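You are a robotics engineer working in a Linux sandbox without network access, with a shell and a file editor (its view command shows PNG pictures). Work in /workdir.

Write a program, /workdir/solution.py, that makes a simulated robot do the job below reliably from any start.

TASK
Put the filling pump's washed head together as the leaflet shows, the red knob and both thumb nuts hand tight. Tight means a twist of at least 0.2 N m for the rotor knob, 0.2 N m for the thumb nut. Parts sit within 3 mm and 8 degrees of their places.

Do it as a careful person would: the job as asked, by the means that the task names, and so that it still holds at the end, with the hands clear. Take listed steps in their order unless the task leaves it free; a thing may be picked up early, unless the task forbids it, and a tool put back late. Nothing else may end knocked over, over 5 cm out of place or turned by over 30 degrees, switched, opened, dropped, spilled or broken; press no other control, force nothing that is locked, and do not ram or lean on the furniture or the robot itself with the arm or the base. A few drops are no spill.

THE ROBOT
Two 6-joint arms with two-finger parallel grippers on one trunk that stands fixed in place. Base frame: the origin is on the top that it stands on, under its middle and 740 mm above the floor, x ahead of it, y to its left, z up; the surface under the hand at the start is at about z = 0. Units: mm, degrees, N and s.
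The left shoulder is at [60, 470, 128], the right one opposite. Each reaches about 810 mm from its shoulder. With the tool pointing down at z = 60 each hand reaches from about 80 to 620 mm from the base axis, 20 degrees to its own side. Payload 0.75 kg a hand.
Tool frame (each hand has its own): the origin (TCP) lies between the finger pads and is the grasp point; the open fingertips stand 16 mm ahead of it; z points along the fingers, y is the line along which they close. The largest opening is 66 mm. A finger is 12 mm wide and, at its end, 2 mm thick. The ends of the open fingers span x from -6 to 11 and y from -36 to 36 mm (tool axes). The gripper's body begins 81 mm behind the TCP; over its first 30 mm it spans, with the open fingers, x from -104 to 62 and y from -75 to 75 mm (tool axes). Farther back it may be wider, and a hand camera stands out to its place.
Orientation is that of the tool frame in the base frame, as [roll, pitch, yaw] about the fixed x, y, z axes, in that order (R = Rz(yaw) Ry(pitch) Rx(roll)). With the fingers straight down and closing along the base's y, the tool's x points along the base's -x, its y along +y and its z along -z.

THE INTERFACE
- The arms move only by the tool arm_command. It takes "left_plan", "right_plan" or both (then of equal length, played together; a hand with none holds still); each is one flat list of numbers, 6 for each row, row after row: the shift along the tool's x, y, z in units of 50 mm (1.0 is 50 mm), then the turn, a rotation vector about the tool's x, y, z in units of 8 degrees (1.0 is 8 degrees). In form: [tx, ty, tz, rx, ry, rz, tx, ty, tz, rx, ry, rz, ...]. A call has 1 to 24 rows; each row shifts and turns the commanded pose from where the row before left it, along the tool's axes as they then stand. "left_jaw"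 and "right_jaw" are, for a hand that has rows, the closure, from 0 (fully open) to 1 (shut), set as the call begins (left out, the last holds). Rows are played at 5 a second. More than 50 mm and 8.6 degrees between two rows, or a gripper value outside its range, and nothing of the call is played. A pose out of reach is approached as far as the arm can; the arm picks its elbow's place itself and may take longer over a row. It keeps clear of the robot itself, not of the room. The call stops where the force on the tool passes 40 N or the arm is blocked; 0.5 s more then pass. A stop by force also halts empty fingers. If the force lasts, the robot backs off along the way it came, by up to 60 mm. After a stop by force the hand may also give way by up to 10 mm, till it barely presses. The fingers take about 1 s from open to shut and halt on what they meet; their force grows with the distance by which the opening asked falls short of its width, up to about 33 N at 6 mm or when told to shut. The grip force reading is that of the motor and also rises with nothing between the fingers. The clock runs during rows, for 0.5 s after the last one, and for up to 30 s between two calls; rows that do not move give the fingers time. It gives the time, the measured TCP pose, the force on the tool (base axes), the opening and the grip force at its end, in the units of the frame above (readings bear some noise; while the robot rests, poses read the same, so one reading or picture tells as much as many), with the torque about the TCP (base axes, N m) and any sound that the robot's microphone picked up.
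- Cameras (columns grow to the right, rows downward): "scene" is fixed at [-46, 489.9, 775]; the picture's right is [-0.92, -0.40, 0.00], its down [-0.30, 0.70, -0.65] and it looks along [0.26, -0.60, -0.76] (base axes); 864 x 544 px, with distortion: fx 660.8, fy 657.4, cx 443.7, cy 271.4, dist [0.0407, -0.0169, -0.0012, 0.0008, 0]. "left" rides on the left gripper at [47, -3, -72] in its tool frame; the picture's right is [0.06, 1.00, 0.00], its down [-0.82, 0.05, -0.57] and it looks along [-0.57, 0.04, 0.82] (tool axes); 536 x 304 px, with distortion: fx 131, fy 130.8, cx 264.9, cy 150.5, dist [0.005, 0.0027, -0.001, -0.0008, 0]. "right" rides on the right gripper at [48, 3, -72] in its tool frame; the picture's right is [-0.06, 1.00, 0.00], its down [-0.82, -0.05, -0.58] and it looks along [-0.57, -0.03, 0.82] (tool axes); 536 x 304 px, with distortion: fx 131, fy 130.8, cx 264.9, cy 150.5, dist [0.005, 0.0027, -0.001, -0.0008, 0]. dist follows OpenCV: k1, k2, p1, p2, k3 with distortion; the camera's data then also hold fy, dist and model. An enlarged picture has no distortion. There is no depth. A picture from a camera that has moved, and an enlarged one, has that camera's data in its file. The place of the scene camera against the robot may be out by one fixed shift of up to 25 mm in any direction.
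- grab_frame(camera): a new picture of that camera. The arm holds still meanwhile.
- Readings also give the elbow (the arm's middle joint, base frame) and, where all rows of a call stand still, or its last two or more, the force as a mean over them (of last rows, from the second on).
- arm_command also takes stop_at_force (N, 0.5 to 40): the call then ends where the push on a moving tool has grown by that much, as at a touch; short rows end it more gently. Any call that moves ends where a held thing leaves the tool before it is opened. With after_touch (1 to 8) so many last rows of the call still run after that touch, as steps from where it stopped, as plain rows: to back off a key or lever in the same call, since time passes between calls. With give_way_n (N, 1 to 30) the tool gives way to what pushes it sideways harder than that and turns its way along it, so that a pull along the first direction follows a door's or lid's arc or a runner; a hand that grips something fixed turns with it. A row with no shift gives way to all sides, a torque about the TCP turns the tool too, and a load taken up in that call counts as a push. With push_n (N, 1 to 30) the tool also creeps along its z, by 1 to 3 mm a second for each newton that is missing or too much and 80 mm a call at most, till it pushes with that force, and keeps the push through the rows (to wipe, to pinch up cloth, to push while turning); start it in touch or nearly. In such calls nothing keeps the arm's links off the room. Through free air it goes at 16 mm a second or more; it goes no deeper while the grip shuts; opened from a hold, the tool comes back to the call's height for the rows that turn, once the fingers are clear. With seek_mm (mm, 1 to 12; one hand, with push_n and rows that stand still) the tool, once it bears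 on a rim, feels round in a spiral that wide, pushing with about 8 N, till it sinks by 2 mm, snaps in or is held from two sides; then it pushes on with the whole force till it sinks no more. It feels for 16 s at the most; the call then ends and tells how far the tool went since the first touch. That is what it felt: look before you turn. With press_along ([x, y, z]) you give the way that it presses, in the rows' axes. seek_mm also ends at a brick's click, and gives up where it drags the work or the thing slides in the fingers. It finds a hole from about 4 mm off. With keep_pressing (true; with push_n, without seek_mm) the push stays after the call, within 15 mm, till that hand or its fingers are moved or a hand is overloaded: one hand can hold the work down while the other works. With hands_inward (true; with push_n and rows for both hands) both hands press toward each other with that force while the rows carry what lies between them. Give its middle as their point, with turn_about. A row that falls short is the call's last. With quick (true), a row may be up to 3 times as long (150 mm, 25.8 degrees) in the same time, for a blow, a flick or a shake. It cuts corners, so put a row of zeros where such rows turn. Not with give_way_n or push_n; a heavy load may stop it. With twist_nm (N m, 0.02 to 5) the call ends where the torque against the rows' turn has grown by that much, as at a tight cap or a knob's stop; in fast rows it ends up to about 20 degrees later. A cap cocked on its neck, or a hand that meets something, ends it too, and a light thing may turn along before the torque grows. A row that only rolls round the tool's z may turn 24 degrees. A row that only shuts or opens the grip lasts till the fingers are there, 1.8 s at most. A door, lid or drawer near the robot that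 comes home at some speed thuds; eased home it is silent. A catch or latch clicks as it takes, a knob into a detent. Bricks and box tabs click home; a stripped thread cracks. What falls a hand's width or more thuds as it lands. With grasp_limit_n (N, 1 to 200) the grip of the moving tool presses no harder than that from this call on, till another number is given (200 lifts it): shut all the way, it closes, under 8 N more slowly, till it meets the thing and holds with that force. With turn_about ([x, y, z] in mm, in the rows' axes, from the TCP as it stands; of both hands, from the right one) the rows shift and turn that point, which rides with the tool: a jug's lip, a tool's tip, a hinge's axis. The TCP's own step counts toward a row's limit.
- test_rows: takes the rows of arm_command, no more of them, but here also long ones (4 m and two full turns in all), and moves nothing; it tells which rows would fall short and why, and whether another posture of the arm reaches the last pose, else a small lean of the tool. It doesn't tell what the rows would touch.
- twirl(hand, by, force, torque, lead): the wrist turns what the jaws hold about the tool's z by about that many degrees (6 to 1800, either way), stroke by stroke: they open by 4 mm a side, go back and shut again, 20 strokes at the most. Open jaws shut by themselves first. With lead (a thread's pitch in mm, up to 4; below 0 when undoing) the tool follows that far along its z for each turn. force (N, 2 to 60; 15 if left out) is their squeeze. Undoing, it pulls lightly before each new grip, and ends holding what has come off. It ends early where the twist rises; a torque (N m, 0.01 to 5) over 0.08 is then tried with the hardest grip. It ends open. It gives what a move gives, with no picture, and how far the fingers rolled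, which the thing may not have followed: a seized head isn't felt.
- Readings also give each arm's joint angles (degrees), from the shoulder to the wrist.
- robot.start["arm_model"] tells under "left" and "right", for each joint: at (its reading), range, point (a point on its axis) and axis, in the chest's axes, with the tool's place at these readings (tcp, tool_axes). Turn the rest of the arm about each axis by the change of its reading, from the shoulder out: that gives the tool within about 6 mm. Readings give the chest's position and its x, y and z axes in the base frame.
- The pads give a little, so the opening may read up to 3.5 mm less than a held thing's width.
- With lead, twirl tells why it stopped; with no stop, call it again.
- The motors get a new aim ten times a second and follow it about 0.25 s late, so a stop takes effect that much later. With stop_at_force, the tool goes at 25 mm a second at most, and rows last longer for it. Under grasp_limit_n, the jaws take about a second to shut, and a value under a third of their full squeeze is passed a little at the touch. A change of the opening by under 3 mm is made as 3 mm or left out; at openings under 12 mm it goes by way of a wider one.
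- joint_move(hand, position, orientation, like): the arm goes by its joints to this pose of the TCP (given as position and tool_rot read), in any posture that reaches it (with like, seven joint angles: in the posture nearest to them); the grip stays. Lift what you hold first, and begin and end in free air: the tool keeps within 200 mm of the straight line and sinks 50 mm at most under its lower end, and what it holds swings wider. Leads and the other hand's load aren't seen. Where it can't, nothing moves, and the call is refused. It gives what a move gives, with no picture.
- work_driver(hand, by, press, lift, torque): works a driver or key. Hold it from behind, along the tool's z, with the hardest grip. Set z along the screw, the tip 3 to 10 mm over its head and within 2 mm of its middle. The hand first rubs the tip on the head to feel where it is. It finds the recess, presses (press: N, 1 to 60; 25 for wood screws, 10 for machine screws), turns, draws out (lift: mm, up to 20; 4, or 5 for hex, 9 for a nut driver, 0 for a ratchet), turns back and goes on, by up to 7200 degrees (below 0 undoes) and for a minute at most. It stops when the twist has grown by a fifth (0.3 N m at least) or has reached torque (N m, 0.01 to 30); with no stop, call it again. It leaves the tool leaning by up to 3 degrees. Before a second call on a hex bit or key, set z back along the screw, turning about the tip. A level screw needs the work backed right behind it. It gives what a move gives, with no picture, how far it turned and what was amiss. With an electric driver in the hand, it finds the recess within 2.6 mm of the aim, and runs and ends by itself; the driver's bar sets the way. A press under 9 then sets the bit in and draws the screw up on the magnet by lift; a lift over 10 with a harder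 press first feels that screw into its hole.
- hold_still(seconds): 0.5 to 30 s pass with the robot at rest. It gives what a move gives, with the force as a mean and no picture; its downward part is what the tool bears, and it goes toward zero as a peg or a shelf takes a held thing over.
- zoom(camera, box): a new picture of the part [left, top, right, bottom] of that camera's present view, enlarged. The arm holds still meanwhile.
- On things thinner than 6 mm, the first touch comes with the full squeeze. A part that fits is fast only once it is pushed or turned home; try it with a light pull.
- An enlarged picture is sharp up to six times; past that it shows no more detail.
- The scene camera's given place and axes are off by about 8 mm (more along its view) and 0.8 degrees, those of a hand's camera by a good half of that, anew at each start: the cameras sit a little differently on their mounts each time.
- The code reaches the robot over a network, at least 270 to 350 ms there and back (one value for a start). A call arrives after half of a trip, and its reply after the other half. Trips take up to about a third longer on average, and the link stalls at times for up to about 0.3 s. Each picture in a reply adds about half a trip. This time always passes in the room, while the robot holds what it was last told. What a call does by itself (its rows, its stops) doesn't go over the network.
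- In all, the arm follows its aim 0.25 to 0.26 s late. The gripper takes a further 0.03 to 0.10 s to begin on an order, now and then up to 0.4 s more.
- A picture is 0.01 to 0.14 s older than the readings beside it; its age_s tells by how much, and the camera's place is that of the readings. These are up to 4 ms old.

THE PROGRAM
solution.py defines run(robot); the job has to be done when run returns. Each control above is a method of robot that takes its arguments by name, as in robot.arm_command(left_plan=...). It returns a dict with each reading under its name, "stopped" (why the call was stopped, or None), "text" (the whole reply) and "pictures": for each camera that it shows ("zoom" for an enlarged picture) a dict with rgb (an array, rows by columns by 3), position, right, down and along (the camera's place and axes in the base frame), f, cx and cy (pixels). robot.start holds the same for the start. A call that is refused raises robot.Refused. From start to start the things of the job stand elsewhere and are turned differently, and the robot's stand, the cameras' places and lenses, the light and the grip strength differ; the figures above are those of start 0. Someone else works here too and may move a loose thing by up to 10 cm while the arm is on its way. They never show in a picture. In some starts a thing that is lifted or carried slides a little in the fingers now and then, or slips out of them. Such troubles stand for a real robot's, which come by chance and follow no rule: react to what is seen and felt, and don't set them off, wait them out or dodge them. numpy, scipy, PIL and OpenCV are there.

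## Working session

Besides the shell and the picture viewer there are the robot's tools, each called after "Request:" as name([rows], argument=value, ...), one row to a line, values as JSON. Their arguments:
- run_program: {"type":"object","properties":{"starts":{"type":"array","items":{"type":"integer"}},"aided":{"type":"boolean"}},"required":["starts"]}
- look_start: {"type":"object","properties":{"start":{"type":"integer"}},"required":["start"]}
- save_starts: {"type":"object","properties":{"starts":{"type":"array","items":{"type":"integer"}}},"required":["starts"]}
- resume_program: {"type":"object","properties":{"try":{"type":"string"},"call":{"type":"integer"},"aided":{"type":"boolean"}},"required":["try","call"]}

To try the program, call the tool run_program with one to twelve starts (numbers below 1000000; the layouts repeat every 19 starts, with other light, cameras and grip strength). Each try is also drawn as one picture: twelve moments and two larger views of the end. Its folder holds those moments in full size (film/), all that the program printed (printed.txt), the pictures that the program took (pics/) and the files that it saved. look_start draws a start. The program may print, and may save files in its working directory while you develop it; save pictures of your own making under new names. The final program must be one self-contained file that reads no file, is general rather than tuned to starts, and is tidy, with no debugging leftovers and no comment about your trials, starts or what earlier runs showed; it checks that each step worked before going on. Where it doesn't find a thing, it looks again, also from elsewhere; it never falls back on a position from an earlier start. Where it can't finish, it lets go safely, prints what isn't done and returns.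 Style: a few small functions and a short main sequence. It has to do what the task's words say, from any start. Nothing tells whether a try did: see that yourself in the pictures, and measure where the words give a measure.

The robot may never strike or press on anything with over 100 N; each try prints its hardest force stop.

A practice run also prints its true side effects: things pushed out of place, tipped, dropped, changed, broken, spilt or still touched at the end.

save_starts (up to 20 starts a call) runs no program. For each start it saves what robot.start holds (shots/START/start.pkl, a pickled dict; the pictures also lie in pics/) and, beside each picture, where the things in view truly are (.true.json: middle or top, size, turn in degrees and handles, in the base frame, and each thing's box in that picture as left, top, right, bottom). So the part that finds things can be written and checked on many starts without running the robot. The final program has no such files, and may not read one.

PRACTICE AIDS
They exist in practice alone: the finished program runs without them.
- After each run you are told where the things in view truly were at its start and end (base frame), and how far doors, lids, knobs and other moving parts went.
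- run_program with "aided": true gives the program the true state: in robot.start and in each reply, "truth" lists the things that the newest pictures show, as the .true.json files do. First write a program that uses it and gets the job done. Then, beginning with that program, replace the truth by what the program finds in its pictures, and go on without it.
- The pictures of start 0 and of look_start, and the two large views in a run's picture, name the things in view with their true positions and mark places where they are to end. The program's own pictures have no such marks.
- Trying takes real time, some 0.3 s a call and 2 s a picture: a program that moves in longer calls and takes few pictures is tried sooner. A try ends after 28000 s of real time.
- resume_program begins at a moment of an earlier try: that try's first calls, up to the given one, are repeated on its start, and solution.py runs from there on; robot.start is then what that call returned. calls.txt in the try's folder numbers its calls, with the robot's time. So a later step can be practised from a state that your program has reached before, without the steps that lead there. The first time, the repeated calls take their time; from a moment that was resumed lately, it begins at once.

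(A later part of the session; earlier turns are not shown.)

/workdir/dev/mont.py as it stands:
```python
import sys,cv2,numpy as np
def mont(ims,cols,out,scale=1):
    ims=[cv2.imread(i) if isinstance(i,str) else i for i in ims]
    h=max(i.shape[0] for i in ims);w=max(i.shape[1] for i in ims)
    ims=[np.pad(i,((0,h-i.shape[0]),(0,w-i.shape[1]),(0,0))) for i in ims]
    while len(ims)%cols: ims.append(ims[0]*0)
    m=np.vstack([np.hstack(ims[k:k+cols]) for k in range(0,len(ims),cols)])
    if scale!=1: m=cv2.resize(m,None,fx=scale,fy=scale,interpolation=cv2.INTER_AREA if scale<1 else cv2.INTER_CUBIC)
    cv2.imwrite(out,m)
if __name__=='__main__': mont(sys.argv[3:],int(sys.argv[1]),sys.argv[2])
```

Request:
run_program(starts=[2,4,14,15,18,8], aided=true)

```text
start 2: the program ran to its end; ended at 131 s after 100 calls; force stops 0; side effects: none; picture: runs/005_start2/film.png
truly, at the start (base frame, mm): filling pump middle [221.0, -60.0, 62.0], turned -86.0 degrees; pump rotor middle [323.0, 237.0, 26.0], turned -58.0 degrees; pump roller middle [141.0, 207.0, 16.0], turned 170.0 degrees; pump roller middle [126.0, 98.0, 16.0], turned 170.0 degrees; pump roller middle [108.0, 268.0, 8.0], turned 52.0 degrees; pump roller middle [179.0, 259.0, 16.0], turned -124.0 degrees; rotor disc middle [237.0, 110.0, 11.0], turned -96.0 degrees; tube track middle [304.0, -265.0, 29.0], turned -90.0 degrees; pump cover middle [141.0, -323.0, 19.0], turned 138.0 degrees; rotor knob middle [231.0, 290.0, 12.0], turned -175.0 degrees; thumb nut middle [186.0, 186.0, 13.0], turned -70.0 degrees; thumb nut middle [170.0, 118.0, 13.0], turned 141.0 degrees; teal t-shirt middle [493.0, 377.0, 44.0], its own corners (two of the hem, then the upper outer ends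) [[587.0, 386.0, 4.0], [483.0, 358.0, 2.0], [574.0, 506.0, 12.0], [562.0, 318.0, 1.0]], the middle of its top edge [383.0, 410.0, 5.0], 12% lying open; green t-shirt middle [481.0, -494.0, 46.0], its own corners (two of the hem, then the upper outer ends) [[383.0, -451.0, 2.0], [415.0, -470.0, 1.0], [385.0, -534.0, 30.0], [385.0, -519.0, 4.0]], the middle of its top edge [540.0, -515.0, 79.0], 12% lying open; rotor parts board middle [225.0, 165.0, 8.0], turned -90.0 degrees; track parts board middle [235.0, -265.0, 3.0], turned -90.0 degrees
truly, at the end (base frame, mm): filling pump middle [221.0, -60.0, 62.0], turned -86.0 degrees; pump rotor middle [323.0, 237.0, 26.0], turned -58.0 degrees; pump roller middle [141.0, 207.0, 16.0], turned 170.0 degrees; pump roller middle [126.0, 98.0, 16.0], turned 170.0 degrees; pump roller middle [108.0, 268.0, 8.0], turned 52.0 degrees; pump roller middle [179.0, 259.0, 16.0], turned -124.0 degrees; rotor disc middle [237.0, 110.0, 11.0], turned -96.0 degrees; tube track middle [304.0, -265.0, 29.0], turned -90.0 degrees; pump cover middle [141.0, -323.0, 19.0], turned 138.0 degrees; rotor knob middle [231.0, 290.0, 12.0], turned -175.0 degrees; thumb nut middle [186.0, 186.0, 13.0], turned -70.0 degrees; thumb nut middle [170.0, 118.0, 13.0], turned 141.0 degrees; rotor parts board middle [225.0, 165.0, 8.0], turned -90.0 degrees; track parts board middle [235.0, -265.0, 3.0], turned -90.0 degrees; green t-shirt middle [481.0, -494.0, 46.0], its own corners (two of the hem, then the upper outer ends) [[383.0, -451.0, 2.0], [415.0, -470.0, 1.0], [385.0, -534.0, 30.0], [385.0, -519.0, 4.0]], the middle of its top edge [540.0, -515.0, 79.0], 12% lying open; filling pump leaflet middle [498.0, 14.0, 133.0], turned -91.0 degrees
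]
left t 100.9 cmd [178. 186. 110.] err [ 2.2  4.9 -2.8] [ 0.7 -0.7 -0.2] F [-2.6, 7.5, -3.0] gap 65.9 [67.3, -5.1, 0.0, 119.8, -1.0, 65.7, 67.4]
left t 102.1 cmd [178. 186.  48.] err [4.1 0.2 2.1] [ 0.2 -0.8 -0.3] F [0.2, -0.9, 3.1] gap 65.9 [67.2, 1.3, 0.0, 124.8, -0.9, 53.8, 67.5]
left t 104.6 cmd [180.4 190.7  44.6] err [ 4.1  1.7 -2.8] [ 0.9 -0.6  0.7] F [1.6, -7.8, -1.5] gap 65.9 [75.8, -7.5, 0.0, 142.0, -32.2, 29.6, 62.3]
left t 106.3 cmd [180.4 190.7 110. ] err [ 2.3  4.9 -7.1] [ 1.4 -0.5  0. ] F [0.5, -0.5, -5.8] gap 65.9 [75.9, -16.8, 0.0, 136.3, -22.4, 43.1, 49.6]
left t 108.3 cmd [162. 118. 110.] err [ 1.1  4.  -2.7] [ 0.5 -1.2 -0.5] F [-2.4, 8.3, -2.5] gap 65.9 [74.2, 5.1, 0.0, 107.3, -1.3, 67.7, 74.2]
left t 109.5 cmd [162. 118.  48.] err [2.2 0.6 3.1] [ 0.2 -1.  -0.3] F [-1.4, -1.4, 3.9] gap 65.9 [74.0, 10.5, 0.0, 112.0, -1.1, 57.4, 74.2]
left t 111.2 cmd [162. 118. 110.] err [  1.1   5.2 -10.8] [ 1.7 -0.6 -0.2] F [-0.7, 0.2, -6.2] gap 65.9 [74.0, 6.4, 0.0, 107.4, -1.1, 67.8, 74.2]
left t 112.6 cmd [133. 207. 110.] err [ 5.4  0.8 -3. ] [ 1.  -0.8  0. ] F [2.7, -8.3, 1.3] gap 65.9 [74.1, -10.4, 0.0, 125.5, -1.1, 65.6, 74.6]
left t 113.8 cmd [133. 207.  54.] err [4.3 1.2 2.3] [ 0.1 -1.   0.1] F [0.9, -1.3, 4.1] gap 65.9 [74.3, -5.7, 0.0, 131.7, -1.1, 53.8, 74.9]
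left t 116.3 cmd [135.4 211.7  50.6] err [ 3.7  1.7 -2.7] [ 0.9 -0.4  0.7] F [1.0, -8.6, -1.5] gap 65.9 [86.5, -13.6, 0.0, 146.6, -33.5, 35.0, 72.7]
left t 118.0 cmd [135.4 211.7 110. ] err [ 2.8  4.2 -6.6] [ 1.1 -0.7 -0.1] F [-0.9, 0.0, -5.8] gap 65.9 [86.7, -22.6, 0.0, 141.1, -25.4, 47.7, 61.2]
left t 120.0 cmd [118.  98. 110.] err [-0.1  3.5 -5.1] [ 0.4 -1.1 -0.4] F [-1.8, 8.4, -2.0] gap 65.9 [81.6, 7.1, 0.0, 105.1, -1.2, 68.0, 81.7]
left t 121.3 cmd [118.  98.  54.] err [ 1.8 -1.   1.2] [-0.  -1.  -0.2] F [-0.7, -0.7, 3.9] gap 65.9 [81.4, 11.9, 0.0, 109.1, -1.1, 58.9, 81.7]
left t 123.3 cmd [118.  98. 200.] err [  1.6   2.7 -12.5] [ 1.6 -0.8  0.1] F [0.1, -1.6, -5.3] gap 65.9 [81.4, 4.1, 0.0, 92.7, -1.0, 84.6, 81.6]
left t 125.2 cmd [118.  98. 200.] err [  1.5   2.8 -11.1] [ 1.5 -0.8  0.1] F [-0.3, -0.2, -5.6] gap 65.9 [81.4, 4.1, 0.0, 92.5, -1.0, 84.8, 81.6]
left t 127.9 cmd [118.  98. 200.] err [  1.2   2.7 -10. ] [ 1.5 -0.7  0.1] F [0.3, 0.5, -5.2] gap 33.0 [81.4, 4.0, 0.0, 92.4, -0.9, 85.0, 81.6]
left t 130.4 cmd [118.  98. 200.] err [ 0.8  2.7 -9.3] [ 1.4 -0.6  0.2] F [-0.1, 0.1, -4.1] gap 13.1 [81.4, 4.0, 0.0, 92.3, -0.7, 85.0, 81.6]
end 1798071039.2758453 172.81588292121887

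start 4: the program ran to its end; ended at 131 s after 100 calls; force stops 0; side effects: none; picture: runs/005_start4/film.png
truly, at the start (base frame, mm): filling pump middle [225.0, -50.0, 62.0], turned -90.0 degrees; pump rotor middle [130.0, 262.0, 25.0], turned -141.0 degrees; pump roller middle [216.0, 116.0, 16.0], turned 52.0 degrees; pump roller middle [349.0, 213.0, 8.0], turned 89.0 degrees; pump roller middle [204.0, 54.0, 8.0], turned 176.0 degrees; pump roller middle [165.0, 97.0, 16.0], turned -90.0 degrees; rotor disc middle [280.0, 120.0, 11.0], turned -110.0 degrees; tube track middle [304.0, -281.0, 29.0], turned 92.0 degrees; pump cover middle [158.0, -261.0, 19.0], turned 55.0 degrees; rotor knob middle [217.0, 225.0, 16.0], turned -90.0 degrees; thumb nut middle [112.0, 159.0, 10.0], turned 116.0 degrees; thumb nut middle [112.0, 107.0, 10.0], turned 154.0 degrees; filling pump leaflet middle [518.0, -13.0, 133.0], turned -92.0 degrees; rotor parts board middle [225.0, 165.0, 8.0], turned -90.0 degrees; track parts board middle [239.0, -267.0, 3.0], turned -82.0 degrees; teal t-shirt middle [493.0, 377.0, 44.0], its own corners (two of the hem, then the upper outer ends) [[587.0, 386.0, 4.0], [483.0, 358.0, 2.0], [574.0, 506.0, 12.0], [562.0, 318.0, 1.0]], the middle of its top edge [383.0, 410.0, 5.0], 12% lying open
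truly, at the end (base frame, mm): filling pump middle [225.0, -50.0, 62.0], turned -90.0 degrees; pump rotor middle [130.0, 262.0, 25.0], turned -141.0 degrees; pump roller middle [216.0, 116.0, 16.0], turned 52.0 degrees; pump roller middle [349.0, 213.0, 8.0], turned 89.0 degrees; pump roller middle [204.0, 54.0, 8.0], turned 176.0 degrees; pump roller middle [165.0, 97.0, 16.0], turned -90.0 degrees; rotor disc middle [280.0, 120.0, 11.0], turned -110.0 degrees; tube track middle [304.0, -281.0, 29.0], turned 92.0 degrees; pump cover middle [158.0, -261.0, 19.0], turned 55.0 degrees; rotor knob middle [217.0, 225.0, 16.0], turned -90.0 degrees; thumb nut middle [112.0, 159.0, 10.0], turned 116.0 degrees; thumb nut middle [112.0, 107.0, 10.0], turned 154.0 degrees; rotor parts board middle [225.0, 165.0, 8.0], turned -90.0 degrees; track parts board middle [239.0, -267.0, 3.0], turned -82.0 degrees; teal t-shirt middle [493.0, 377.0, 44.0], its own corners (two of the hem, then the upper outer ends) [[587.0, 386.0, 4.0], [483.0, 358.0, 2.0], [574.0, 506.0, 12.0], [562.0, 318.0, 1.0]], the middle of its top edge [383.0, 410.0, 5.0], 12% lying open; filling pump leaflet middle [518.0, -13.0, 133.0], turned -92.0 degrees
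, 36.0]
left t 101.1 cmd [104. 159. 110.] err [ 2.   2.7 -2.8] [ 0.2 -1.  -0.3] F [0.4, 6.5, -1.5] gap 65.9 [82.1, -3.9, 0.0, 118.4, -1.1, 65.6, 82.2]
left t 102.3 cmd [104. 159.  52.] err [ 2.3 -1.4  2. ] [-0.  -0.8 -0. ] F [1.8, -0.9, 3.9] gap 65.9 [82.1, 2.0, 0.0, 123.0, -1.0, 54.9, 82.5]
left t 105.0 cmd [106.4 163.7  48.6] err [ 3.7  0.6 -2.7] [ 0.8 -0.5  0.4] F [-0.4, -8.5, -2.7] gap 65.9 [93.7, -4.5, 0.0, 137.6, -34.7, 37.8, 80.0]
left t 106.7 cmd [106.4 163.7 110. ] err [ 2.9  3.2 -5.7] [ 1.  -0.7 -0. ] F [0.6, -0.4, -5.6] gap 65.9 [94.0, -12.8, 0.0, 132.3, -27.6, 49.6, 69.7]
left t 108.7 cmd [104. 107. 110.] err [ 1.9  2.7 -1.7] [ 0.3 -0.7 -0.6] F [-1.8, 8.1, -2.0] gap 65.9 [83.1, 5.2, 0.0, 107.1, -0.8, 68.1, 82.8]
left t 109.9 cmd [104. 107.  52.] err [2.2 0.3 3.7] [-0.  -0.6 -0.3] F [0.1, -1.6, 4.4] gap 65.9 [83.1, 9.9, 0.0, 111.9, -0.6, 58.1, 83.1]
left t 111.6 cmd [104. 107. 110.] err [  3.8   2.8 -11.3] [ 1.4 -0.4 -0.1] F [-0.5, -1.0, -5.8] gap 65.9 [82.8, 6.5, 0.0, 107.2, -0.6, 67.6, 82.8]
left t 113.0 cmd [208. 116. 110.] err [ 1.5  0.9 -1. ] [ 0.3 -0.4  0. ] F [-3.5, 8.0, -2.3] gap 65.9 [67.3, 8.6, 0.0, 102.3, -0.5, 69.2, 67.4]
left t 114.2 cmd [208. 116.  54.] err [ 3.6 -2.7  2.3] [-0.  -0.5 -0.2] F [0.1, -1.1, 4.1] gap 65.9 [67.2, 13.4, 0.0, 106.6, -0.5, 59.8, 67.3]
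left t 116.8 cmd [210.4 120.7  50.6] err [ 3.4  1.6 -4.9] [ 1.1 -0.3  0.5] F [3.4, -9.8, -3.2] gap 65.9 [73.5, 4.4, 0.0, 126.2, -27.3, 32.1, 54.8]
left t 118.5 cmd [210.4 120.7 110. ] err [ 2.   3.5 -9.1] [ 1.2 -0.1  0.2] F [0.7, -0.3, -5.9] gap 65.9 [73.6, -2.5, 0.0, 121.8, -21.0, 42.5, 46.8]
left t 120.5 cmd [341. 213. 110.] err [-0.5  2.3  0.3] [ 0.2 -0.3 -0.5] F [-6.2, 6.4, -1.9] gap 65.9 [42.4, 7.6, 0.0, 103.4, -0.4, 69.0, 42.0]
left t 121.7 cmd [341. 213.  47.] err [ 4.4 -1.8  5.2] [-0.  -0.5 -0.4] F [1.4, -1.8, 3.9] gap 65.9 [42.4, 13.3, 0.0, 107.7, -0.3, 58.7, 42.1]
left t 123.8 cmd [341. 213. 200.] err [ -0.3  -1.1 -10.1] [ 1.   0.7 -0.2] F [1.5, -1.3, -4.3] gap 65.9 [42.7, 5.3, 0.0, 90.7, -0.3, 85.1, 42.5]
left t 125.6 cmd [341. 213. 200.] err [-0.7 -0.9 -9.2] [ 1.   0.7 -0.2] F [1.7, -0.5, -4.9] gap 65.9 [42.7, 5.3, 0.0, 90.6, -0.3, 85.3, 42.5]
left t 128.3 cmd [341. 213. 200.] err [-0.7 -1.1 -8.3] [ 1.   0.7 -0.2] F [1.8, -1.0, -5.0] gap 33.1 [42.8, 5.2, 0.0, 90.5, -0.3, 85.4, 42.5]
left t 130.8 cmd [341. 213. 200.] err [-0.7 -1.3 -7.7] [ 0.9  0.6 -0.2] F [3.8, -3.1, -2.9] gap 12.9 [42.8, 5.2, 0.0, 90.5, -0.3, 85.5, 42.5]
end 1798071064.6869068 166.47061562538147

start 14: the program ran to its end; ended at 136 s after 100 calls; force stops 0; side effects: none; picture: runs/005_start14/film.png
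truly, at the start (base frame, mm): filling pump middle [226.0, -55.0, 62.0], turned -85.0 degrees; pump rotor middle [282.0, 256.0, 26.0], turned -64.0 degrees; pump roller middle [151.0, 277.0, 8.0], turned -3.0 degrees; pump roller middle [111.0, 161.0, 10.0], turned 176.0 degrees; pump roller middle [165.0, 142.0, 16.0], turned -90.0 degrees; pump roller middle [148.0, 89.0, 16.0], turned -25.0 degrees; rotor disc middle [341.0, 177.0, 9.0], turned -4.0 degrees; tube track middle [317.0, -265.0, 29.0], turned 84.0 degrees; pump cover middle [126.0, -242.0, 19.0], turned 17.0 degrees; rotor knob middle [106.0, 211.0, 10.0], turned 42.0 degrees; thumb nut middle [217.0, 165.0, 13.0], turned -90.0 degrees; thumb nut middle [217.0, 105.0, 13.0], turned -90.0 degrees; teal t-shirt middle [493.0, 377.0, 44.0], its own corners (two of the hem, then the upper outer ends) [[587.0, 386.0, 4.0], [483.0, 358.0, 2.0], [574.0, 506.0, 12.0], [562.0, 318.0, 1.0]], the middle of its top edge [383.0, 410.0, 5.0], 12% lying open; green t-shirt middle [481.0, -494.0, 46.0], its own corners (two of the hem, then the upper outer ends) [[383.0, -451.0, 2.0], [415.0, -470.0, 1.0], [385.0, -534.0, 30.0], [385.0, -519.0, 4.0]], the middle of its top edge [540.0, -515.0, 79.0], 12% lying open; rotor parts board middle [225.0, 165.0, 8.0], turned -90.0 degrees; track parts board middle [235.0, -265.0, 3.0], turned -90.0 degrees
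truly, at the end (base frame, mm): filling pump middle [226.0, -55.0, 62.0], turned -85.0 degrees; pump rotor middle [282.0, 256.0, 26.0], turned -64.0 degrees; pump roller middle [151.0, 277.0, 8.0], turned -3.0 degrees; pump roller middle [111.0, 161.0, 10.0], turned 176.0 degrees; pump roller middle [165.0, 142.0, 16.0], turned -90.0 degrees; pump roller middle [148.0, 89.0, 16.0], turned -25.0 degrees; rotor disc middle [341.0, 177.0, 9.0], turned -4.0 degrees; tube track middle [317.0, -265.0, 29.0], turned 84.0 degrees; pump cover middle [126.0, -242.0, 19.0], turned 17.0 degrees; rotor knob middle [106.0, 211.0, 10.0], turned 42.0 degrees; thumb nut middle [217.0, 165.0, 13.0], turned -90.0 degrees; thumb nut middle [289.0, 98.0, 13.0], turned -93.0 degrees; rotor parts board middle [225.0, 165.0, 8.0], turned -90.0 degrees; track parts board middle [235.0, -265.0, 3.0], turned -90.0 degrees; green t-shirt middle [481.0, -494.0, 46.0], its own corners (two of the hem, then the upper outer ends) [[383.0, -451.0, 2.0], [415.0, -470.0, 1.0], [385.0, -534.0, 30.0], [385.0, -519.0, 4.0]], the middle of its top edge [540.0, -515.0, 79.0], 12% lying open; filling pump leaflet middle [518.0, -106.0, 133.0], turned -89.0 degrees
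04.8 cmd [209. 165. 110.] err [ 1.4  2.4 -3.3] [ 0.6 -0.8 -0.4] F [-4.4, 7.2, -2.4] gap 65.9 [64.1, 0.8, 0.0, 112.9, -1.0, 66.5, 64.1]
left t 106.0 cmd [209. 165.  48.] err [ 2.8 -1.9  1.5] [ 0.1 -0.8 -0.4] F [0.7, -2.5, 3.7] gap 65.9 [64.1, 6.7, 0.0, 117.7, -0.9, 55.3, 64.2]
left t 108.6 cmd [211.4 169.7  44.6] err [ 3.5  1.8 -4.6] [ 1.3 -0.3  0.4] F [4.0, -8.8, -2.9] gap 65.9 [70.3, -2.2, 0.0, 136.1, -28.7, 28.4, 53.8]
left t 110.4 cmd [211.4 169.7 110. ] err [  0.2   2.9 -10.2] [ 1.6 -0.5  0. ] F [-1.2, -0.9, -6.8] gap 65.9 [71.0, -10.5, 0.0, 130.9, -20.8, 41.0, 44.2]
left t 112.5 cmd [209. 105. 110.] err [-0.9  3.5 -3.3] [ 0.8 -1.  -0.5] F [-3.7, 8.9, -1.8] gap 65.9 [68.3, 10.1, 0.0, 100.7, -1.2, 69.6, 68.2]
left t 113.7 cmd [209. 105.  48.] err [1.6 0.7 3.3] [ 0.2 -0.8 -0.2] F [0.3, -2.2, 4.2] gap 65.9 [67.9, 14.9, 0.0, 105.4, -0.9, 59.5, 68.2]
left t 115.5 cmd [209. 105. 110.] err [  0.5   4.1 -11.8] [ 1.7 -0.2 -0.1] F [0.9, -0.2, -7.2] gap 65.9 [67.9, 11.4, 0.0, 100.6, -0.8, 69.5, 68.1]
left t 117.4 cmd [143. 277. 110.] err [ 3.2 -2.6  0. ] [ 0.2 -0.8  0. ] F [2.4, -6.1, -0.7] gap 65.9 [66.9, -23.1, 0.0, 136.2, -0.8, 66.8, 67.2]
left t 118.6 cmd [143. 277.  47.] err [ 2.6 -1.5  2.4] [-0.  -0.8  0. ] F [0.5, -0.8, 4.3] gap 65.9 [66.8, -16.1, 0.0, 143.9, -0.8, 51.9, 67.2]
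left t 121.2 cmd [145.4 281.7  43.6] err [ 3.3  0.6 -1.3] [ 0.4 -0.6  0.3] F [1.5, -6.8, 1.1] gap 65.9 [80.8, -28.0, 0.0, 159.3, -31.3, 33.8, 64.9]
left t 123.0 cmd [145.4 281.7 110. ] err [ 2.1  4.8 -6. ] [ 0.8 -0.8  0. ] F [0.2, 0.2, -5.4] gap 65.9 [81.2, -39.4, 0.0, 151.5, -21.9, 51.4, 52.2]
left t 125.0 cmd [103. 161. 110.] err [ 1.9  5.5 -5.1] [ 0.6 -1.2 -0.5] F [-1.3, 7.5, -1.9] gap 65.9 [82.4, -4.3, 0.0, 119.4, -1.4, 65.3, 82.5]
left t 126.3 cmd [103. 161.  48.] err [2.  1.7 0.3] [ 0.2 -1.  -0.4] F [0.1, -1.2, 4.2] gap 65.9 [82.3, 1.8, 0.0, 124.5, -1.2, 53.7, 82.6]
left t 128.5 cmd [103. 161. 200.] err [  0.6   1.4 -11.5] [ 1.6 -0.9 -0.2] F [0.8, 0.0, -5.4] gap 65.9 [82.6, -7.6, 0.0, 106.2, -1.1, 82.9, 82.6]
left t 130.3 cmd [103. 161. 200.] err [  0.6   1.1 -10.5] [ 1.6 -0.9 -0.2] F [0.0, -0.9, -5.5] gap 65.9 [82.6, -7.6, 0.0, 106.1, -1.1, 83.0, 82.6]
left t 133.1 cmd [103. 161. 200.] err [ 0.6  0.8 -9.9] [ 1.4 -0.9 -0.2] F [0.3, -3.4, -3.7] gap 33.0 [82.7, -7.7, 0.0, 106.0, -1.1, 83.0, 82.6]
left t 135.7 cmd [103. 161. 200.] err [-0.5  1.7 -9. ] [ 1.6 -0.6 -0.3] F [-0.5, 0.1, -5.8] gap 13.1 [82.7, -7.7, 0.0, 105.9, -0.8, 83.3, 82.5]
end 1798071070.7666001 172.82360672950745

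start 15: the program ran to its end; ended at 130 s after 100 calls; force stops 0; side effects: none; picture: runs/005_start15/film.png
truly, at the start (base frame, mm): filling pump middle [189.0, -55.0, 62.0], turned 98.0 degrees; pump rotor middle [334.0, 228.0, 25.0], turned -78.0 degrees; pump roller middle [150.0, 189.0, 16.0], turned -87.0 degrees; pump roller middle [234.0, 278.0, 8.0], turned 171.0 degrees; pump roller middle [248.0, 195.0, 16.0], turned 133.0 degrees; pump roller middle [141.0, 109.0, 16.0], turned 35.0 degrees; rotor disc middle [332.0, 123.0, 10.0], turned -115.0 degrees; tube track middle [315.0, -251.0, 29.0], turned 79.0 degrees; pump cover middle [133.0, -281.0, 19.0], turned 97.0 degrees; rotor knob middle [205.0, 199.0, 16.0], turned -57.0 degrees; thumb nut middle [115.0, 246.0, 11.0], turned -169.0 degrees; thumb nut middle [168.0, 253.0, 13.0], turned -140.0 degrees; teal t-shirt middle [493.0, 377.0, 44.0], its own corners (two of the hem, then the upper outer ends) [[587.0, 386.0, 4.0], [483.0, 358.0, 2.0], [574.0, 506.0, 12.0], [562.0, 318.0, 1.0]], the middle of its top edge [383.0, 410.0, 5.0], 12% lying open; green t-shirt middle [481.0, -494.0, 46.0], its own corners (two of the hem, then the upper outer ends) [[383.0, -451.0, 2.0], [415.0, -470.0, 1.0], [385.0, -534.0, 30.0], [385.0, -519.0, 4.0]], the middle of its top edge [540.0, -515.0, 79.0], 12% lying open; rotor parts board middle [225.0, 165.0, 8.0], turned -90.0 degrees; track parts board middle [235.0, -265.0, 3.0], turned -90.0 degrees
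truly, at the end (base frame, mm): filling pump middle [189.0, -55.0, 62.0], turned 98.0 degrees; pump rotor middle [334.0, 228.0, 25.0], turned -78.0 degrees; pump roller middle [150.0, 189.0, 16.0], turned -87.0 degrees; pump roller middle [234.0, 278.0, 8.0], turned 171.0 degrees; pump roller middle [248.0, 195.0, 16.0], turned 133.0 degrees; pump roller middle [141.0, 109.0, 16.0], turned 35.0 degrees; rotor disc middle [332.0, 123.0, 10.0], turned -115.0 degrees; tube track middle [315.0, -251.0, 29.0], turned 79.0 degrees; pump cover middle [133.0, -281.0, 19.0], turned 97.0 degrees; rotor knob middle [205.0, 199.0, 16.0], turned -57.0 degrees; thumb nut middle [115.0, 246.0, 11.0], turned -169.0 degrees; thumb nut middle [168.0, 253.0, 13.0], turned -140.0 degrees; rotor parts board middle [225.0, 165.0, 8.0], turned -90.0 degrees; track parts board middle [235.0, -265.0, 3.0], turned -90.0 degrees; teal t-shirt middle [493.0, 377.0, 44.0], its own corners (two of the hem, then the upper outer ends) [[587.0, 386.0, 4.0], [483.0, 358.0, 2.0], [574.0, 506.0, 12.0], [562.0, 318.0, 1.0]], the middle of its top edge [383.0, 410.0, 5.0], 12% lying open; green t-shirt middle [481.0, -494.0, 46.0], its own corners (two of the hem, then the upper outer ends) [[383.0, -451.0, 2.0], [415.0, -470.0, 1.0], [385.0, -534.0, 30.0], [385.0, -519.0, 4.0]], the middle of its top edge [540.0, -515.0, 79.0], 12% lying open
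 100.1 cmd [107. 246. 110.] err [ 3.9  1.3 -3.6] [ 0.7 -0.6 -0.1] F [1.5, -3.7, -3.8] gap 66.0 [77.7, -19.2, 0.0, 133.8, -0.7, 66.0, 77.9]
left t 101.3 cmd [107. 246.  54.] err [3.  0.5 2.2] [-0.2 -0.5 -0.2] F [0.7, -1.0, 4.7] gap 66.0 [77.8, -13.7, 0.0, 140.1, -0.5, 53.4, 77.9]
left t 103.8 cmd [109.4 250.7  50.6] err [ 2.9  0.2 -0.2] [ 0.6 -0.5  0.4] F [-0.2, -7.0, -0.4] gap 66.0 [94.9, -22.2, 0.0, 153.3, -33.7, 39.8, 79.5]
left t 105.5 cmd [109.4 250.7 110. ] err [ 3.8  3.2 -6. ] [ 0.8 -0.8  0. ] F [-0.3, 0.1, -6.3] gap 66.0 [94.8, -31.4, 0.0, 147.1, -26.5, 53.1, 68.6]
left t 107.6 cmd [160. 253. 110.] err [ 0.9  1.6 -0.6] [-0.  -0.7 -0.5] F [-2.0, 5.6, -2.9] gap 66.0 [65.4, -18.2, 0.0, 132.3, -0.6, 65.6, 65.1]
left t 108.8 cmd [160. 253.  48.] err [ 1.8 -2.1  4.3] [-0.3 -0.6 -0.1] F [-0.3, -0.9, 4.2] gap 66.0 [65.4, -11.0, 0.0, 138.3, -0.5, 52.3, 65.6]
left t 110.5 cmd [160. 253. 110.] err [ 0.5  1.9 -3.1] [ 0.7 -0.2  0.1] F [0.5, -0.6, -5.0] gap 66.0 [65.4, -17.4, 0.0, 132.2, -0.5, 65.8, 65.6]
left t 111.7 cmd [142. 189. 110.] err [ 1.6  4.6 -1.2] [ 0.6 -0.3  0. ] F [-1.6, 6.5, 0.1] gap 66.0 [73.5, -7.9, 0.0, 122.5, -0.5, 65.9, 73.7]
left t 112.9 cmd [142. 189.  54.] err [ 3.  -1.1  2.9] [-0.2 -0.6 -0. ] F [0.4, -0.5, 4.3] gap 66.0 [73.6, -2.1, 0.0, 127.4, -0.6, 54.4, 73.8]
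left t 115.4 cmd [144.4 193.7  50.6] err [ 2.5  0.5 -1.6] [ 0.8 -0.2  0.5] F [-0.4, -8.4, -1.1] gap 66.0 [84.6, -10.2, 0.0, 142.9, -32.5, 34.3, 69.9]
left t 117.1 cmd [144.4 193.7 110. ] err [ 3.   2.9 -5.5] [ 1.2 -0.3  0. ] F [0.5, -1.3, -6.3] gap 66.0 [84.5, -18.5, 0.0, 137.4, -24.7, 46.5, 59.1]
left t 119.1 cmd [226. 278. 110.] err [ 0.1  1.1 -1.2] [ 0.1 -0.4 -0.2] F [-4.4, 6.0, -2.9] gap 66.0 [49.2, -15.0, 0.0, 129.6, -0.4, 65.3, 49.1]
left t 120.3 cmd [226. 278.  47.] err [ 2.2 -1.8  1.2] [-0.2 -0.4 -0.1] F [-0.2, -0.9, 4.2] gap 66.0 [49.2, -7.6, 0.0, 135.7, -0.2, 51.5, 49.1]
left t 122.4 cmd [226. 278. 200.] err [-0.3  1.3 -6.8] [0.6 0.3 0.1] F [0.3, -1.4, -4.7] gap 66.0 [49.1, -19.3, 0.0, 116.6, -0.2, 83.4, 49.2]
left t 124.3 cmd [226. 278. 200.] err [-0.4  1.3 -4.9] [0.6 0.3 0.1] F [0.4, -1.0, -5.2] gap 66.0 [49.1, -19.3, 0.0, 116.2, -0.1, 83.8, 49.2]
left t 127.0 cmd [226. 278. 200.] err [-0.5  1.3 -4.1] [0.5 0.1 0.1] F [2.8, -2.4, -0.8] gap 33.0 [49.2, -19.4, 0.0, 116.1, -0.2, 83.8, 49.3]
left t 129.4 cmd [226. 278. 200.] err [-0.6  1.  -3.7] [ 0.6 -0.1  0.1] F [0.8, 0.8, -3.2] gap 13.0 [49.4, -19.4, 0.0, 116.1, -0.4, 83.8, 49.5]
end 1798071038.6455624 174.03313279151917

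start 18: the program ran to its end; ended at 131 s after 100 calls; force stops 1, the hardest at 46 N; side effects: none; picture: runs/005_start18/film.png
truly, at the start (base frame, mm): filling pump middle [183.0, 2.0, 62.0], turned -173.0 degrees; pump rotor middle [280.0, 260.0, 26.0], turned -78.0 degrees; pump roller middle [165.0, 282.0, 16.0], turned -90.0 degrees; pump roller middle [142.0, 139.0, 16.0], turned -97.0 degrees; pump roller middle [174.0, 204.0, 16.0], turned 166.0 degrees; pump roller middle [126.0, 221.0, 16.0], turned -44.0 degrees; rotor disc middle [296.0, 170.0, 11.0], turned 79.0 degrees; tube track middle [304.0, -204.0, 29.0], turned -90.0 degrees; pump cover middle [163.0, -288.0, 19.0], turned 146.0 degrees; rotor knob middle [125.0, 332.0, 12.0], turned -161.0 degrees; thumb nut middle [217.0, 215.0, 13.0], turned -90.0 degrees; thumb nut middle [184.0, 151.0, 13.0], turned -122.0 degrees; teal t-shirt middle [493.0, 427.0, 44.0], its own corners (two of the hem, then the upper outer ends) [[587.0, 436.0, 4.0], [483.0, 408.0, 2.0], [574.0, 556.0, 12.0], [562.0, 368.0, 1.0]], the middle of its top edge [383.0, 460.0, 5.0], 12% lying open; green t-shirt middle [481.0, -444.0, 46.0], its own corners (two of the hem, then the upper outer ends) [[383.0, -401.0, 2.0], [415.0, -420.0, 1.0], [385.0, -484.0, 30.0], [385.0, -469.0, 4.0]], the middle of its top edge [540.0, -465.0, 79.0], 12% lying open; rotor parts board middle [225.0, 215.0, 8.0], turned -90.0 degrees; filling pump leaflet middle [501.0, 48.0, 133.0], turned -86.0 degrees
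truly, at the end (base frame, mm): filling pump middle [183.0, 2.0, 62.0], turned -173.0 degrees; pump rotor middle [272.0, 262.0, 26.0], turned -92.0 degrees; pump roller middle [165.0, 282.0, 16.0], turned -90.0 degrees; pump roller middle [142.0, 139.0, 16.0], turned -97.0 degrees; pump roller middle [174.0, 204.0, 16.0], turned 166.0 degrees; pump roller middle [126.0, 221.0, 16.0], turned -44.0 degrees; rotor disc middle [296.0, 170.0, 11.0], turned 79.0 degrees; tube track middle [304.0, -204.0, 29.0], turned -90.0 degrees; pump cover middle [163.0, -288.0, 19.0], turned 146.0 degrees; rotor knob middle [125.0, 332.0, 12.0], turned -161.0 degrees; thumb nut middle [217.0, 215.0, 13.0], turned -90.0 degrees; thumb nut middle [184.0, 151.0, 13.0], turned -122.0 degrees; rotor parts board middle [225.0, 215.0, 8.0], turned -90.0 degrees; track parts board middle [235.0, -204.0, 3.0], turned -90.0 degrees; filling pump leaflet middle [501.0, 48.0, 133.0], turned -86.0 degrees; teal t-shirt middle [493.0, 427.0, 44.0], its own corners (two of the hem, then the upper outer ends) [[587.0, 436.0, 4.0], [483.0, 408.0, 2.0], [574.0, 556.0, 12.0], [562.0, 368.0, 1.0]], the middle of its top edge [383.0, 460.0, 5.0], 12% lying open
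n the tool passed its limit at 46 N (the readings are from after the stop); the commanded pose is now the measured one
left t 101.9 cmd [209. 215.  48.] err [54.7 80.6 -6.2] [ 7.1 22.5 38.3] F [-3.5, 3.0, 5.7] gap 65.1 [31.3, 7.8, 0.0, 121.9, 13.3, 70.5, 63.5]
left t 104.5 cmd [211.4 219.7  44.6] err [51.3 79.7 -7.5] [ 7.4 22.8 39.2] F [7.4, -5.7, -2.9] gap 62.5 [40.3, -5.3, 0.0, 136.0, -0.4, 47.7, 40.5]
left t 106.2 cmd [211.4 219.7 110. ] err [ 73.2  82.6 -18.5] [ 8.1 22.7 38.6] F [0.0, -0.7, -6.2] gap 62.5 [37.1, -9.1, 0.0, 127.4, -0.6, 60.4, 36.6]
left t 108.2 cmd [176. 151. 110.] err [124.   75.7 -18.2] [ 7.2 22.1 38.2] F [-8.0, 5.3, -2.3] gap 62.5 [37.3, 13.6, 0.0, 102.0, 14.1, 82.8, 71.9]
left t 109.4 cmd [176. 151.  48.] err [105.4  72.8  -8.6] [ 6.7 22.  38.7] F [2.6, -0.8, 3.9] gap 62.5 [39.2, 16.2, 0.0, 109.6, 15.5, 72.1, 71.2]
left t 111.1 cmd [176. 151. 110.] err [122.8  75.9 -26. ] [ 8.  23.  38.5] F [-0.6, -0.6, -6.1] gap 62.5 [37.2, 14.8, 0.0, 102.3, 14.4, 82.6, 71.8]
left t 112.7 cmd [157. 282. 110.] err [56.5 30.2 18.6] [ 6.8 22.2 38.6] F [6.4, -3.9, 0.2] gap 62.5 [33.8, -10.6, 0.0, 124.4, 13.3, 85.1, 69.5]
left t 113.9 cmd [157. 282.  54.] err [35.3 31.8 27.9] [ 6.7 21.8 38.6] F [1.6, 0.2, 3.8] gap 62.5 [36.2, -9.5, 0.0, 133.4, 14.4, 74.4, 69.2]
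left t 116.5 cmd [159.4 286.7  50.6] err [29.3 31.8 25.4] [ 7.3 22.7 39.2] F [5.4, -4.9, 1.2] gap 62.5 [50.3, -23.8, 0.0, 144.0, -0.8, 58.1, 50.7]
left t 118.2 cmd [159.4 286.7 110. ] err [49.6 35.6 15.5] [ 7.7 22.6 38.7] F [1.1, -0.6, -5.3] gap 62.5 [45.4, -26.2, 0.0, 135.3, -0.7, 69.4, 44.9]
left t 120.2 cmd [134. 139. 110.] err [142.8  51.7  -8.6] [ 7.4 22.2 38. ] F [-7.7, 6.9, -2.3] gap 62.5 [43.3, 14.0, 0.0, 99.5, 15.9, 83.7, 77.6]
left t 121.5 cmd [134. 139.  54.] err [125.3  48.1   0.8] [ 7.1 22.  38.4] F [2.4, -1.5, 3.9] gap 62.5 [45.4, 16.1, 0.0, 106.3, 17.1, 74.2, 77.2]
left t 123.6 cmd [134. 139. 200.] err [179.9  51.9 -15.9] [ 7.5 22.6 38.3] F [-7.0, 6.5, -3.9] gap 62.5 [39.8, 15.1, 0.0, 81.6, 15.4, 101.1, 79.2]
left t 125.4 cmd [134. 139. 200.] err [180.   51.9 -14.8] [ 7.5 22.6 38.5] F [-1.7, 0.7, 0.1] gap 66.0 [39.8, 15.1, 0.0, 81.3, 15.4, 101.2, 79.5]
left t 128.1 cmd [134. 139. 200.] err [180.4  52.2 -14.9] [ 7.6 22.5 38.6] F [-3.0, 1.9, -1.6] gap 33.0 [39.8, 15.1, 0.0, 81.3, 15.3, 101.2, 79.5]
left t 130.8 cmd [134. 139. 200.] err [180.9  52.3 -14.9] [ 7.5 22.4 38.5] F [-5.3, 3.7, -3.6] gap 13.0 [39.8, 15.1, 0.0, 81.3, 15.1, 101.2, 79.5]
end 1798071051.0980036 183.5366404056549

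start 8: the program ran to its end; ended at 133 s after 100 calls; force stops 0; side effects: none; picture: runs/005_start8/film.png
truly, at the start (base frame, mm): filling pump middle [340.0, 4.0, 62.0], turned -6.0 degrees; pump rotor middle [404.0, 291.0, 26.0], turned -10.0 degrees; pump roller middle [261.0, 126.0, 16.0], turned 33.0 degrees; pump roller middle [257.0, 291.0, 16.0], turned 141.0 degrees; pump roller middle [368.0, 230.0, 16.0], turned -106.0 degrees; pump roller middle [221.0, 149.0, 16.0], turned -164.0 degrees; rotor disc middle [380.0, 170.0, 11.0], turned -110.0 degrees; tube track middle [404.0, -215.0, 29.0], turned -90.0 degrees; pump cover middle [253.0, -258.0, 19.0], turned 176.0 degrees; rotor knob middle [254.0, 227.0, 16.0], turned 77.0 degrees; thumb nut middle [316.0, 228.0, 13.0], turned 95.0 degrees; thumb nut middle [303.0, 151.0, 13.0], turned -149.0 degrees; teal t-shirt middle [593.0, 427.0, 44.0], its own corners (two of the hem, then the upper outer ends) [[687.0, 436.0, 4.0], [583.0, 408.0, 2.0], [674.0, 556.0, 12.0], [662.0, 368.0, 1.0]], the middle of its top edge [483.0, 460.0, 5.0], 12% lying open; rotor parts board middle [325.0, 215.0, 8.0], turned -90.0 degrees; green t-shirt middle [581.0, -444.0, 46.0], its own corners (two of the hem, then the upper outer ends) [[483.0, -401.0, 2.0], [515.0, -420.0, 1.0], [485.0, -484.0, 30.0], [485.0, -469.0, 4.0]], the middle of its top edge [640.0, -465.0, 79.0], 12% lying open; track parts board middle [335.0, -215.0, 3.0], turned -90.0 degrees
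truly, at the end (base frame, mm): filling pump middle [340.0, 4.0, 62.0], turned -6.0 degrees; pump rotor middle [404.0, 291.0, 26.0], turned -10.0 degrees; pump roller middle [261.0, 126.0, 16.0], turned 33.0 degrees; pump roller middle [257.0, 291.0, 16.0], turned 141.0 degrees; pump roller middle [368.0, 230.0, 16.0], turned -106.0 degrees; pump roller middle [221.0, 149.0, 16.0], turned -164.0 degrees; rotor disc middle [380.0, 170.0, 11.0], turned -110.0 degrees; tube track middle [404.0, -215.0, 29.0], turned -90.0 degrees; pump cover middle [253.0, -258.0, 19.0], turned 176.0 degrees; rotor knob middle [254.0, 227.0, 16.0], turned 77.0 degrees; thumb nut middle [316.0, 228.0, 13.0], turned 95.0 degrees; thumb nut middle [303.0, 151.0, 13.0], turned -149.0 degrees; rotor parts board middle [325.0, 215.0, 8.0], turned -90.0 degrees; track parts board middle [335.0, -215.0, 3.0], turned -90.0 degrees; green t-shirt middle [581.0, -444.0, 46.0], its own corners (two of the hem, then the upper outer ends) [[483.0, -401.0, 2.0], [515.0, -420.0, 1.0], [485.0, -484.0, 30.0], [485.0, -469.0, 4.0]], the middle of its top edge [640.0, -465.0, 79.0], 12% lying open; teal t-shirt middle [593.0, 427.0, 44.0], its own corners (two of the hem, then the upper outer ends) [[687.0, 436.0, 4.0], [583.0, 408.0, 2.0], [674.0, 556.0, 12.0], [662.0, 368.0, 1.0]], the middle of its top edge [483.0, 460.0, 5.0], 12% lying open
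12.1, 38.3, 24.3]
left t 102.5 cmd [308. 228. 110.] err [-2.2  1.7 -1.3] [ 0.5 -0.5 -0.4] F [-5.1, 4.3, -1.7] gap 66.0 [44.7, 1.6, 0.0, 111.5, -0.7, 66.9, 44.6]
left t 103.7 cmd [308. 228.  48.] err [0.8 0.2 2.4] [ 0.3 -0.5 -0.2] F [-0.1, -0.3, 4.3] gap 66.0 [44.5, 7.4, 0.0, 116.6, -0.6, 55.9, 44.6]
left t 106.2 cmd [310.4 232.7  44.6] err [ 0.8  0.1 -3.9] [1.2 0.  0.2] F [4.9, -6.1, -3.4] gap 66.0 [45.1, -2.3, 0.0, 136.0, -7.7, 22.5, 11.6]
left t 107.8 cmd [310.4 232.7 110. ] err [-1.3  2.1 -7.9] [1.2 0.3 0.1] F [0.0, -1.5, -5.6] gap 66.0 [45.0, -10.9, 0.0, 130.8, -4.6, 36.3, 8.0]
left t 109.8 cmd [295. 151. 110.] err [ 1.2  3.2 -2.3] [ 0.6 -0.9 -0.3] F [-4.4, 6.7, -0.9] gap 66.0 [53.8, 10.5, 0.0, 100.0, -1.1, 69.5, 53.9]
left t 111.0 cmd [295. 151.  48.] err [2.9 0.7 2.8] [ 0.2 -0.7  0. ] F [-0.1, -1.6, 3.6] gap 66.0 [53.5, 15.4, 0.0, 104.7, -0.7, 59.6, 53.9]
left t 112.7 cmd [295. 151. 110.] err [  1.3   3.7 -12.4] [ 1.6  0.3 -0. ] F [0.9, -2.0, -6.3] gap 66.0 [53.5, 12.0, 0.0, 99.9, -0.7, 69.6, 53.8]
left t 114.0 cmd [253. 126. 110.] err [ 2.   1.6 -9.7] [ 1.4 -0.  -0.1] F [5.5, -10.2, -1.6] gap 66.0 [60.7, 11.7, 0.0, 99.8, -0.7, 69.8, 60.7]
left t 115.3 cmd [253. 126.  54.] err [2.5 0.1 1.5] [ 0.2 -0.6 -0.3] F [-0.9, -0.7, 5.8] gap 66.0 [60.7, 14.7, 0.0, 104.7, -0.7, 60.4, 60.7]
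left t 117.9 cmd [255.4 130.7  50.6] err [ 2.5  2.6 -7.1] [1.3 0.1 0.9] F [4.3, -8.9, -3.1] gap 66.0 [65.2, 5.7, 0.0, 124.8, -22.8, 30.0, 43.6]
left t 119.8 cmd [255.4 130.7 110. ] err [ -0.    3.7 -10.5] [ 1.7 -0.1  0.3] F [0.7, -1.6, -5.4] gap 66.0 [65.6, -1.1, 0.0, 120.5, -17.5, 40.6, 36.9]
left t 121.8 cmd [249. 291. 110.] err [ 2.2 -1.6 -1.8] [ 0.3 -0.4 -0.2] F [6.2, -6.8, -0.1] gap 66.0 [43.8, -13.0, 0.0, 127.8, -0.6, 65.1, 43.7]
left t 123.0 cmd [249. 291.  54.] err [ 2.7 -0.2  2.5] [ 0.  -0.6  0. ] F [-0.2, -0.7, 3.5] gap 66.0 [43.4, -7.7, 0.0, 133.9, -0.5, 53.4, 43.7]
left t 125.1 cmd [249. 291. 200.] err [-0.2  2.8 -7.6] [0.8 0.2 0.1] F [1.0, -1.3, -4.4] gap 66.0 [43.4, -18.1, 0.0, 115.7, -0.5, 83.1, 43.5]
left t 126.9 cmd [249. 291. 200.] err [ 0.1  2.8 -6.1] [0.8 0.1 0.1] F [1.0, -1.3, -4.6] gap 66.0 [43.4, -18.2, 0.0, 115.4, -0.4, 83.4, 43.5]
left t 129.6 cmd [249. 291. 200.] err [-0.1  2.3 -5.4] [0.6 0.1 0.1] F [0.4, -1.3, -4.6] gap 33.1 [43.4, -18.2, 0.0, 115.3, -0.3, 83.4, 43.4]
left t 132.1 cmd [249. 291. 200.] err [ 0.1  2.8 -4.4] [ 0.6 -0.1  0.1] F [3.9, -3.6, -0.6] gap 13.0 [43.4, -18.4, 0.0, 115.3, -0.5, 83.4, 43.6]
end 1798071042.239945 177.6453378200531
```

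```bash
cd /workdir/runs/005_start8; grep -n -B3 -A1 STOP ../005_start18/printed.txt | cut -c1-230; python3 /workdir/dev/mont.py 2 /tmp/a.png side0.png side45.png side90.png side135.png;  python3 /workdir/dev/mont.py 3 /tmp/b.png fr_open.png fr_half.png fr_q.png fr1_open.png fr1_half.png fr1_q.png knob0_5.png knobt_5.png nutt_5.png rollert_5.png rotort_3.png disct_3.5.png
```

```text
47-left t 96.8 cmd [119.4 336.7  53.6] err [-0.2 -5.8 29.8] [ 8.3 23.1 39.1] F [0.6, -0.7, 6.9] gap 65.9 [67.9, -35.1, 0.0, 149.6, -0.8, 65.0, 68.0]
48-left t 98.4 cmd [119.4 336.7 110. ] err [19.9 -2.4 17.3] [ 9.3 23.3 39.2] F [-0.8, -0.6, -5.2] gap 66.0 [60.6, -36.6, 0.0, 141.6, -0.7, 75.5, 60.4]
49-left t 100.4 cmd [209. 215. 110.] err [ 62.5  82.6 -39.8] [ 8.5 23.1 38.3] F [-6.8, 4.6, -1.3] gap 66.0 [30.6, 6.2, 0.0, 117.7, 12.1, 77.7, 64.6]
50:STOP stopped in row 2 (left hand): the force on the tool passed its limit at 46 N (the readings are from after the stop); the commanded pose is now the measured one
51-left t 101.9 cmd [209. 215.  48.] err [54.7 80.6 -6.2] [ 7.1 22.5 38.3] F [-3.5, 3.0, 5.7] gap 65.1 [31.3, 7.8, 0.0, 121.9, 13.3, 70.5, 63.5]
```

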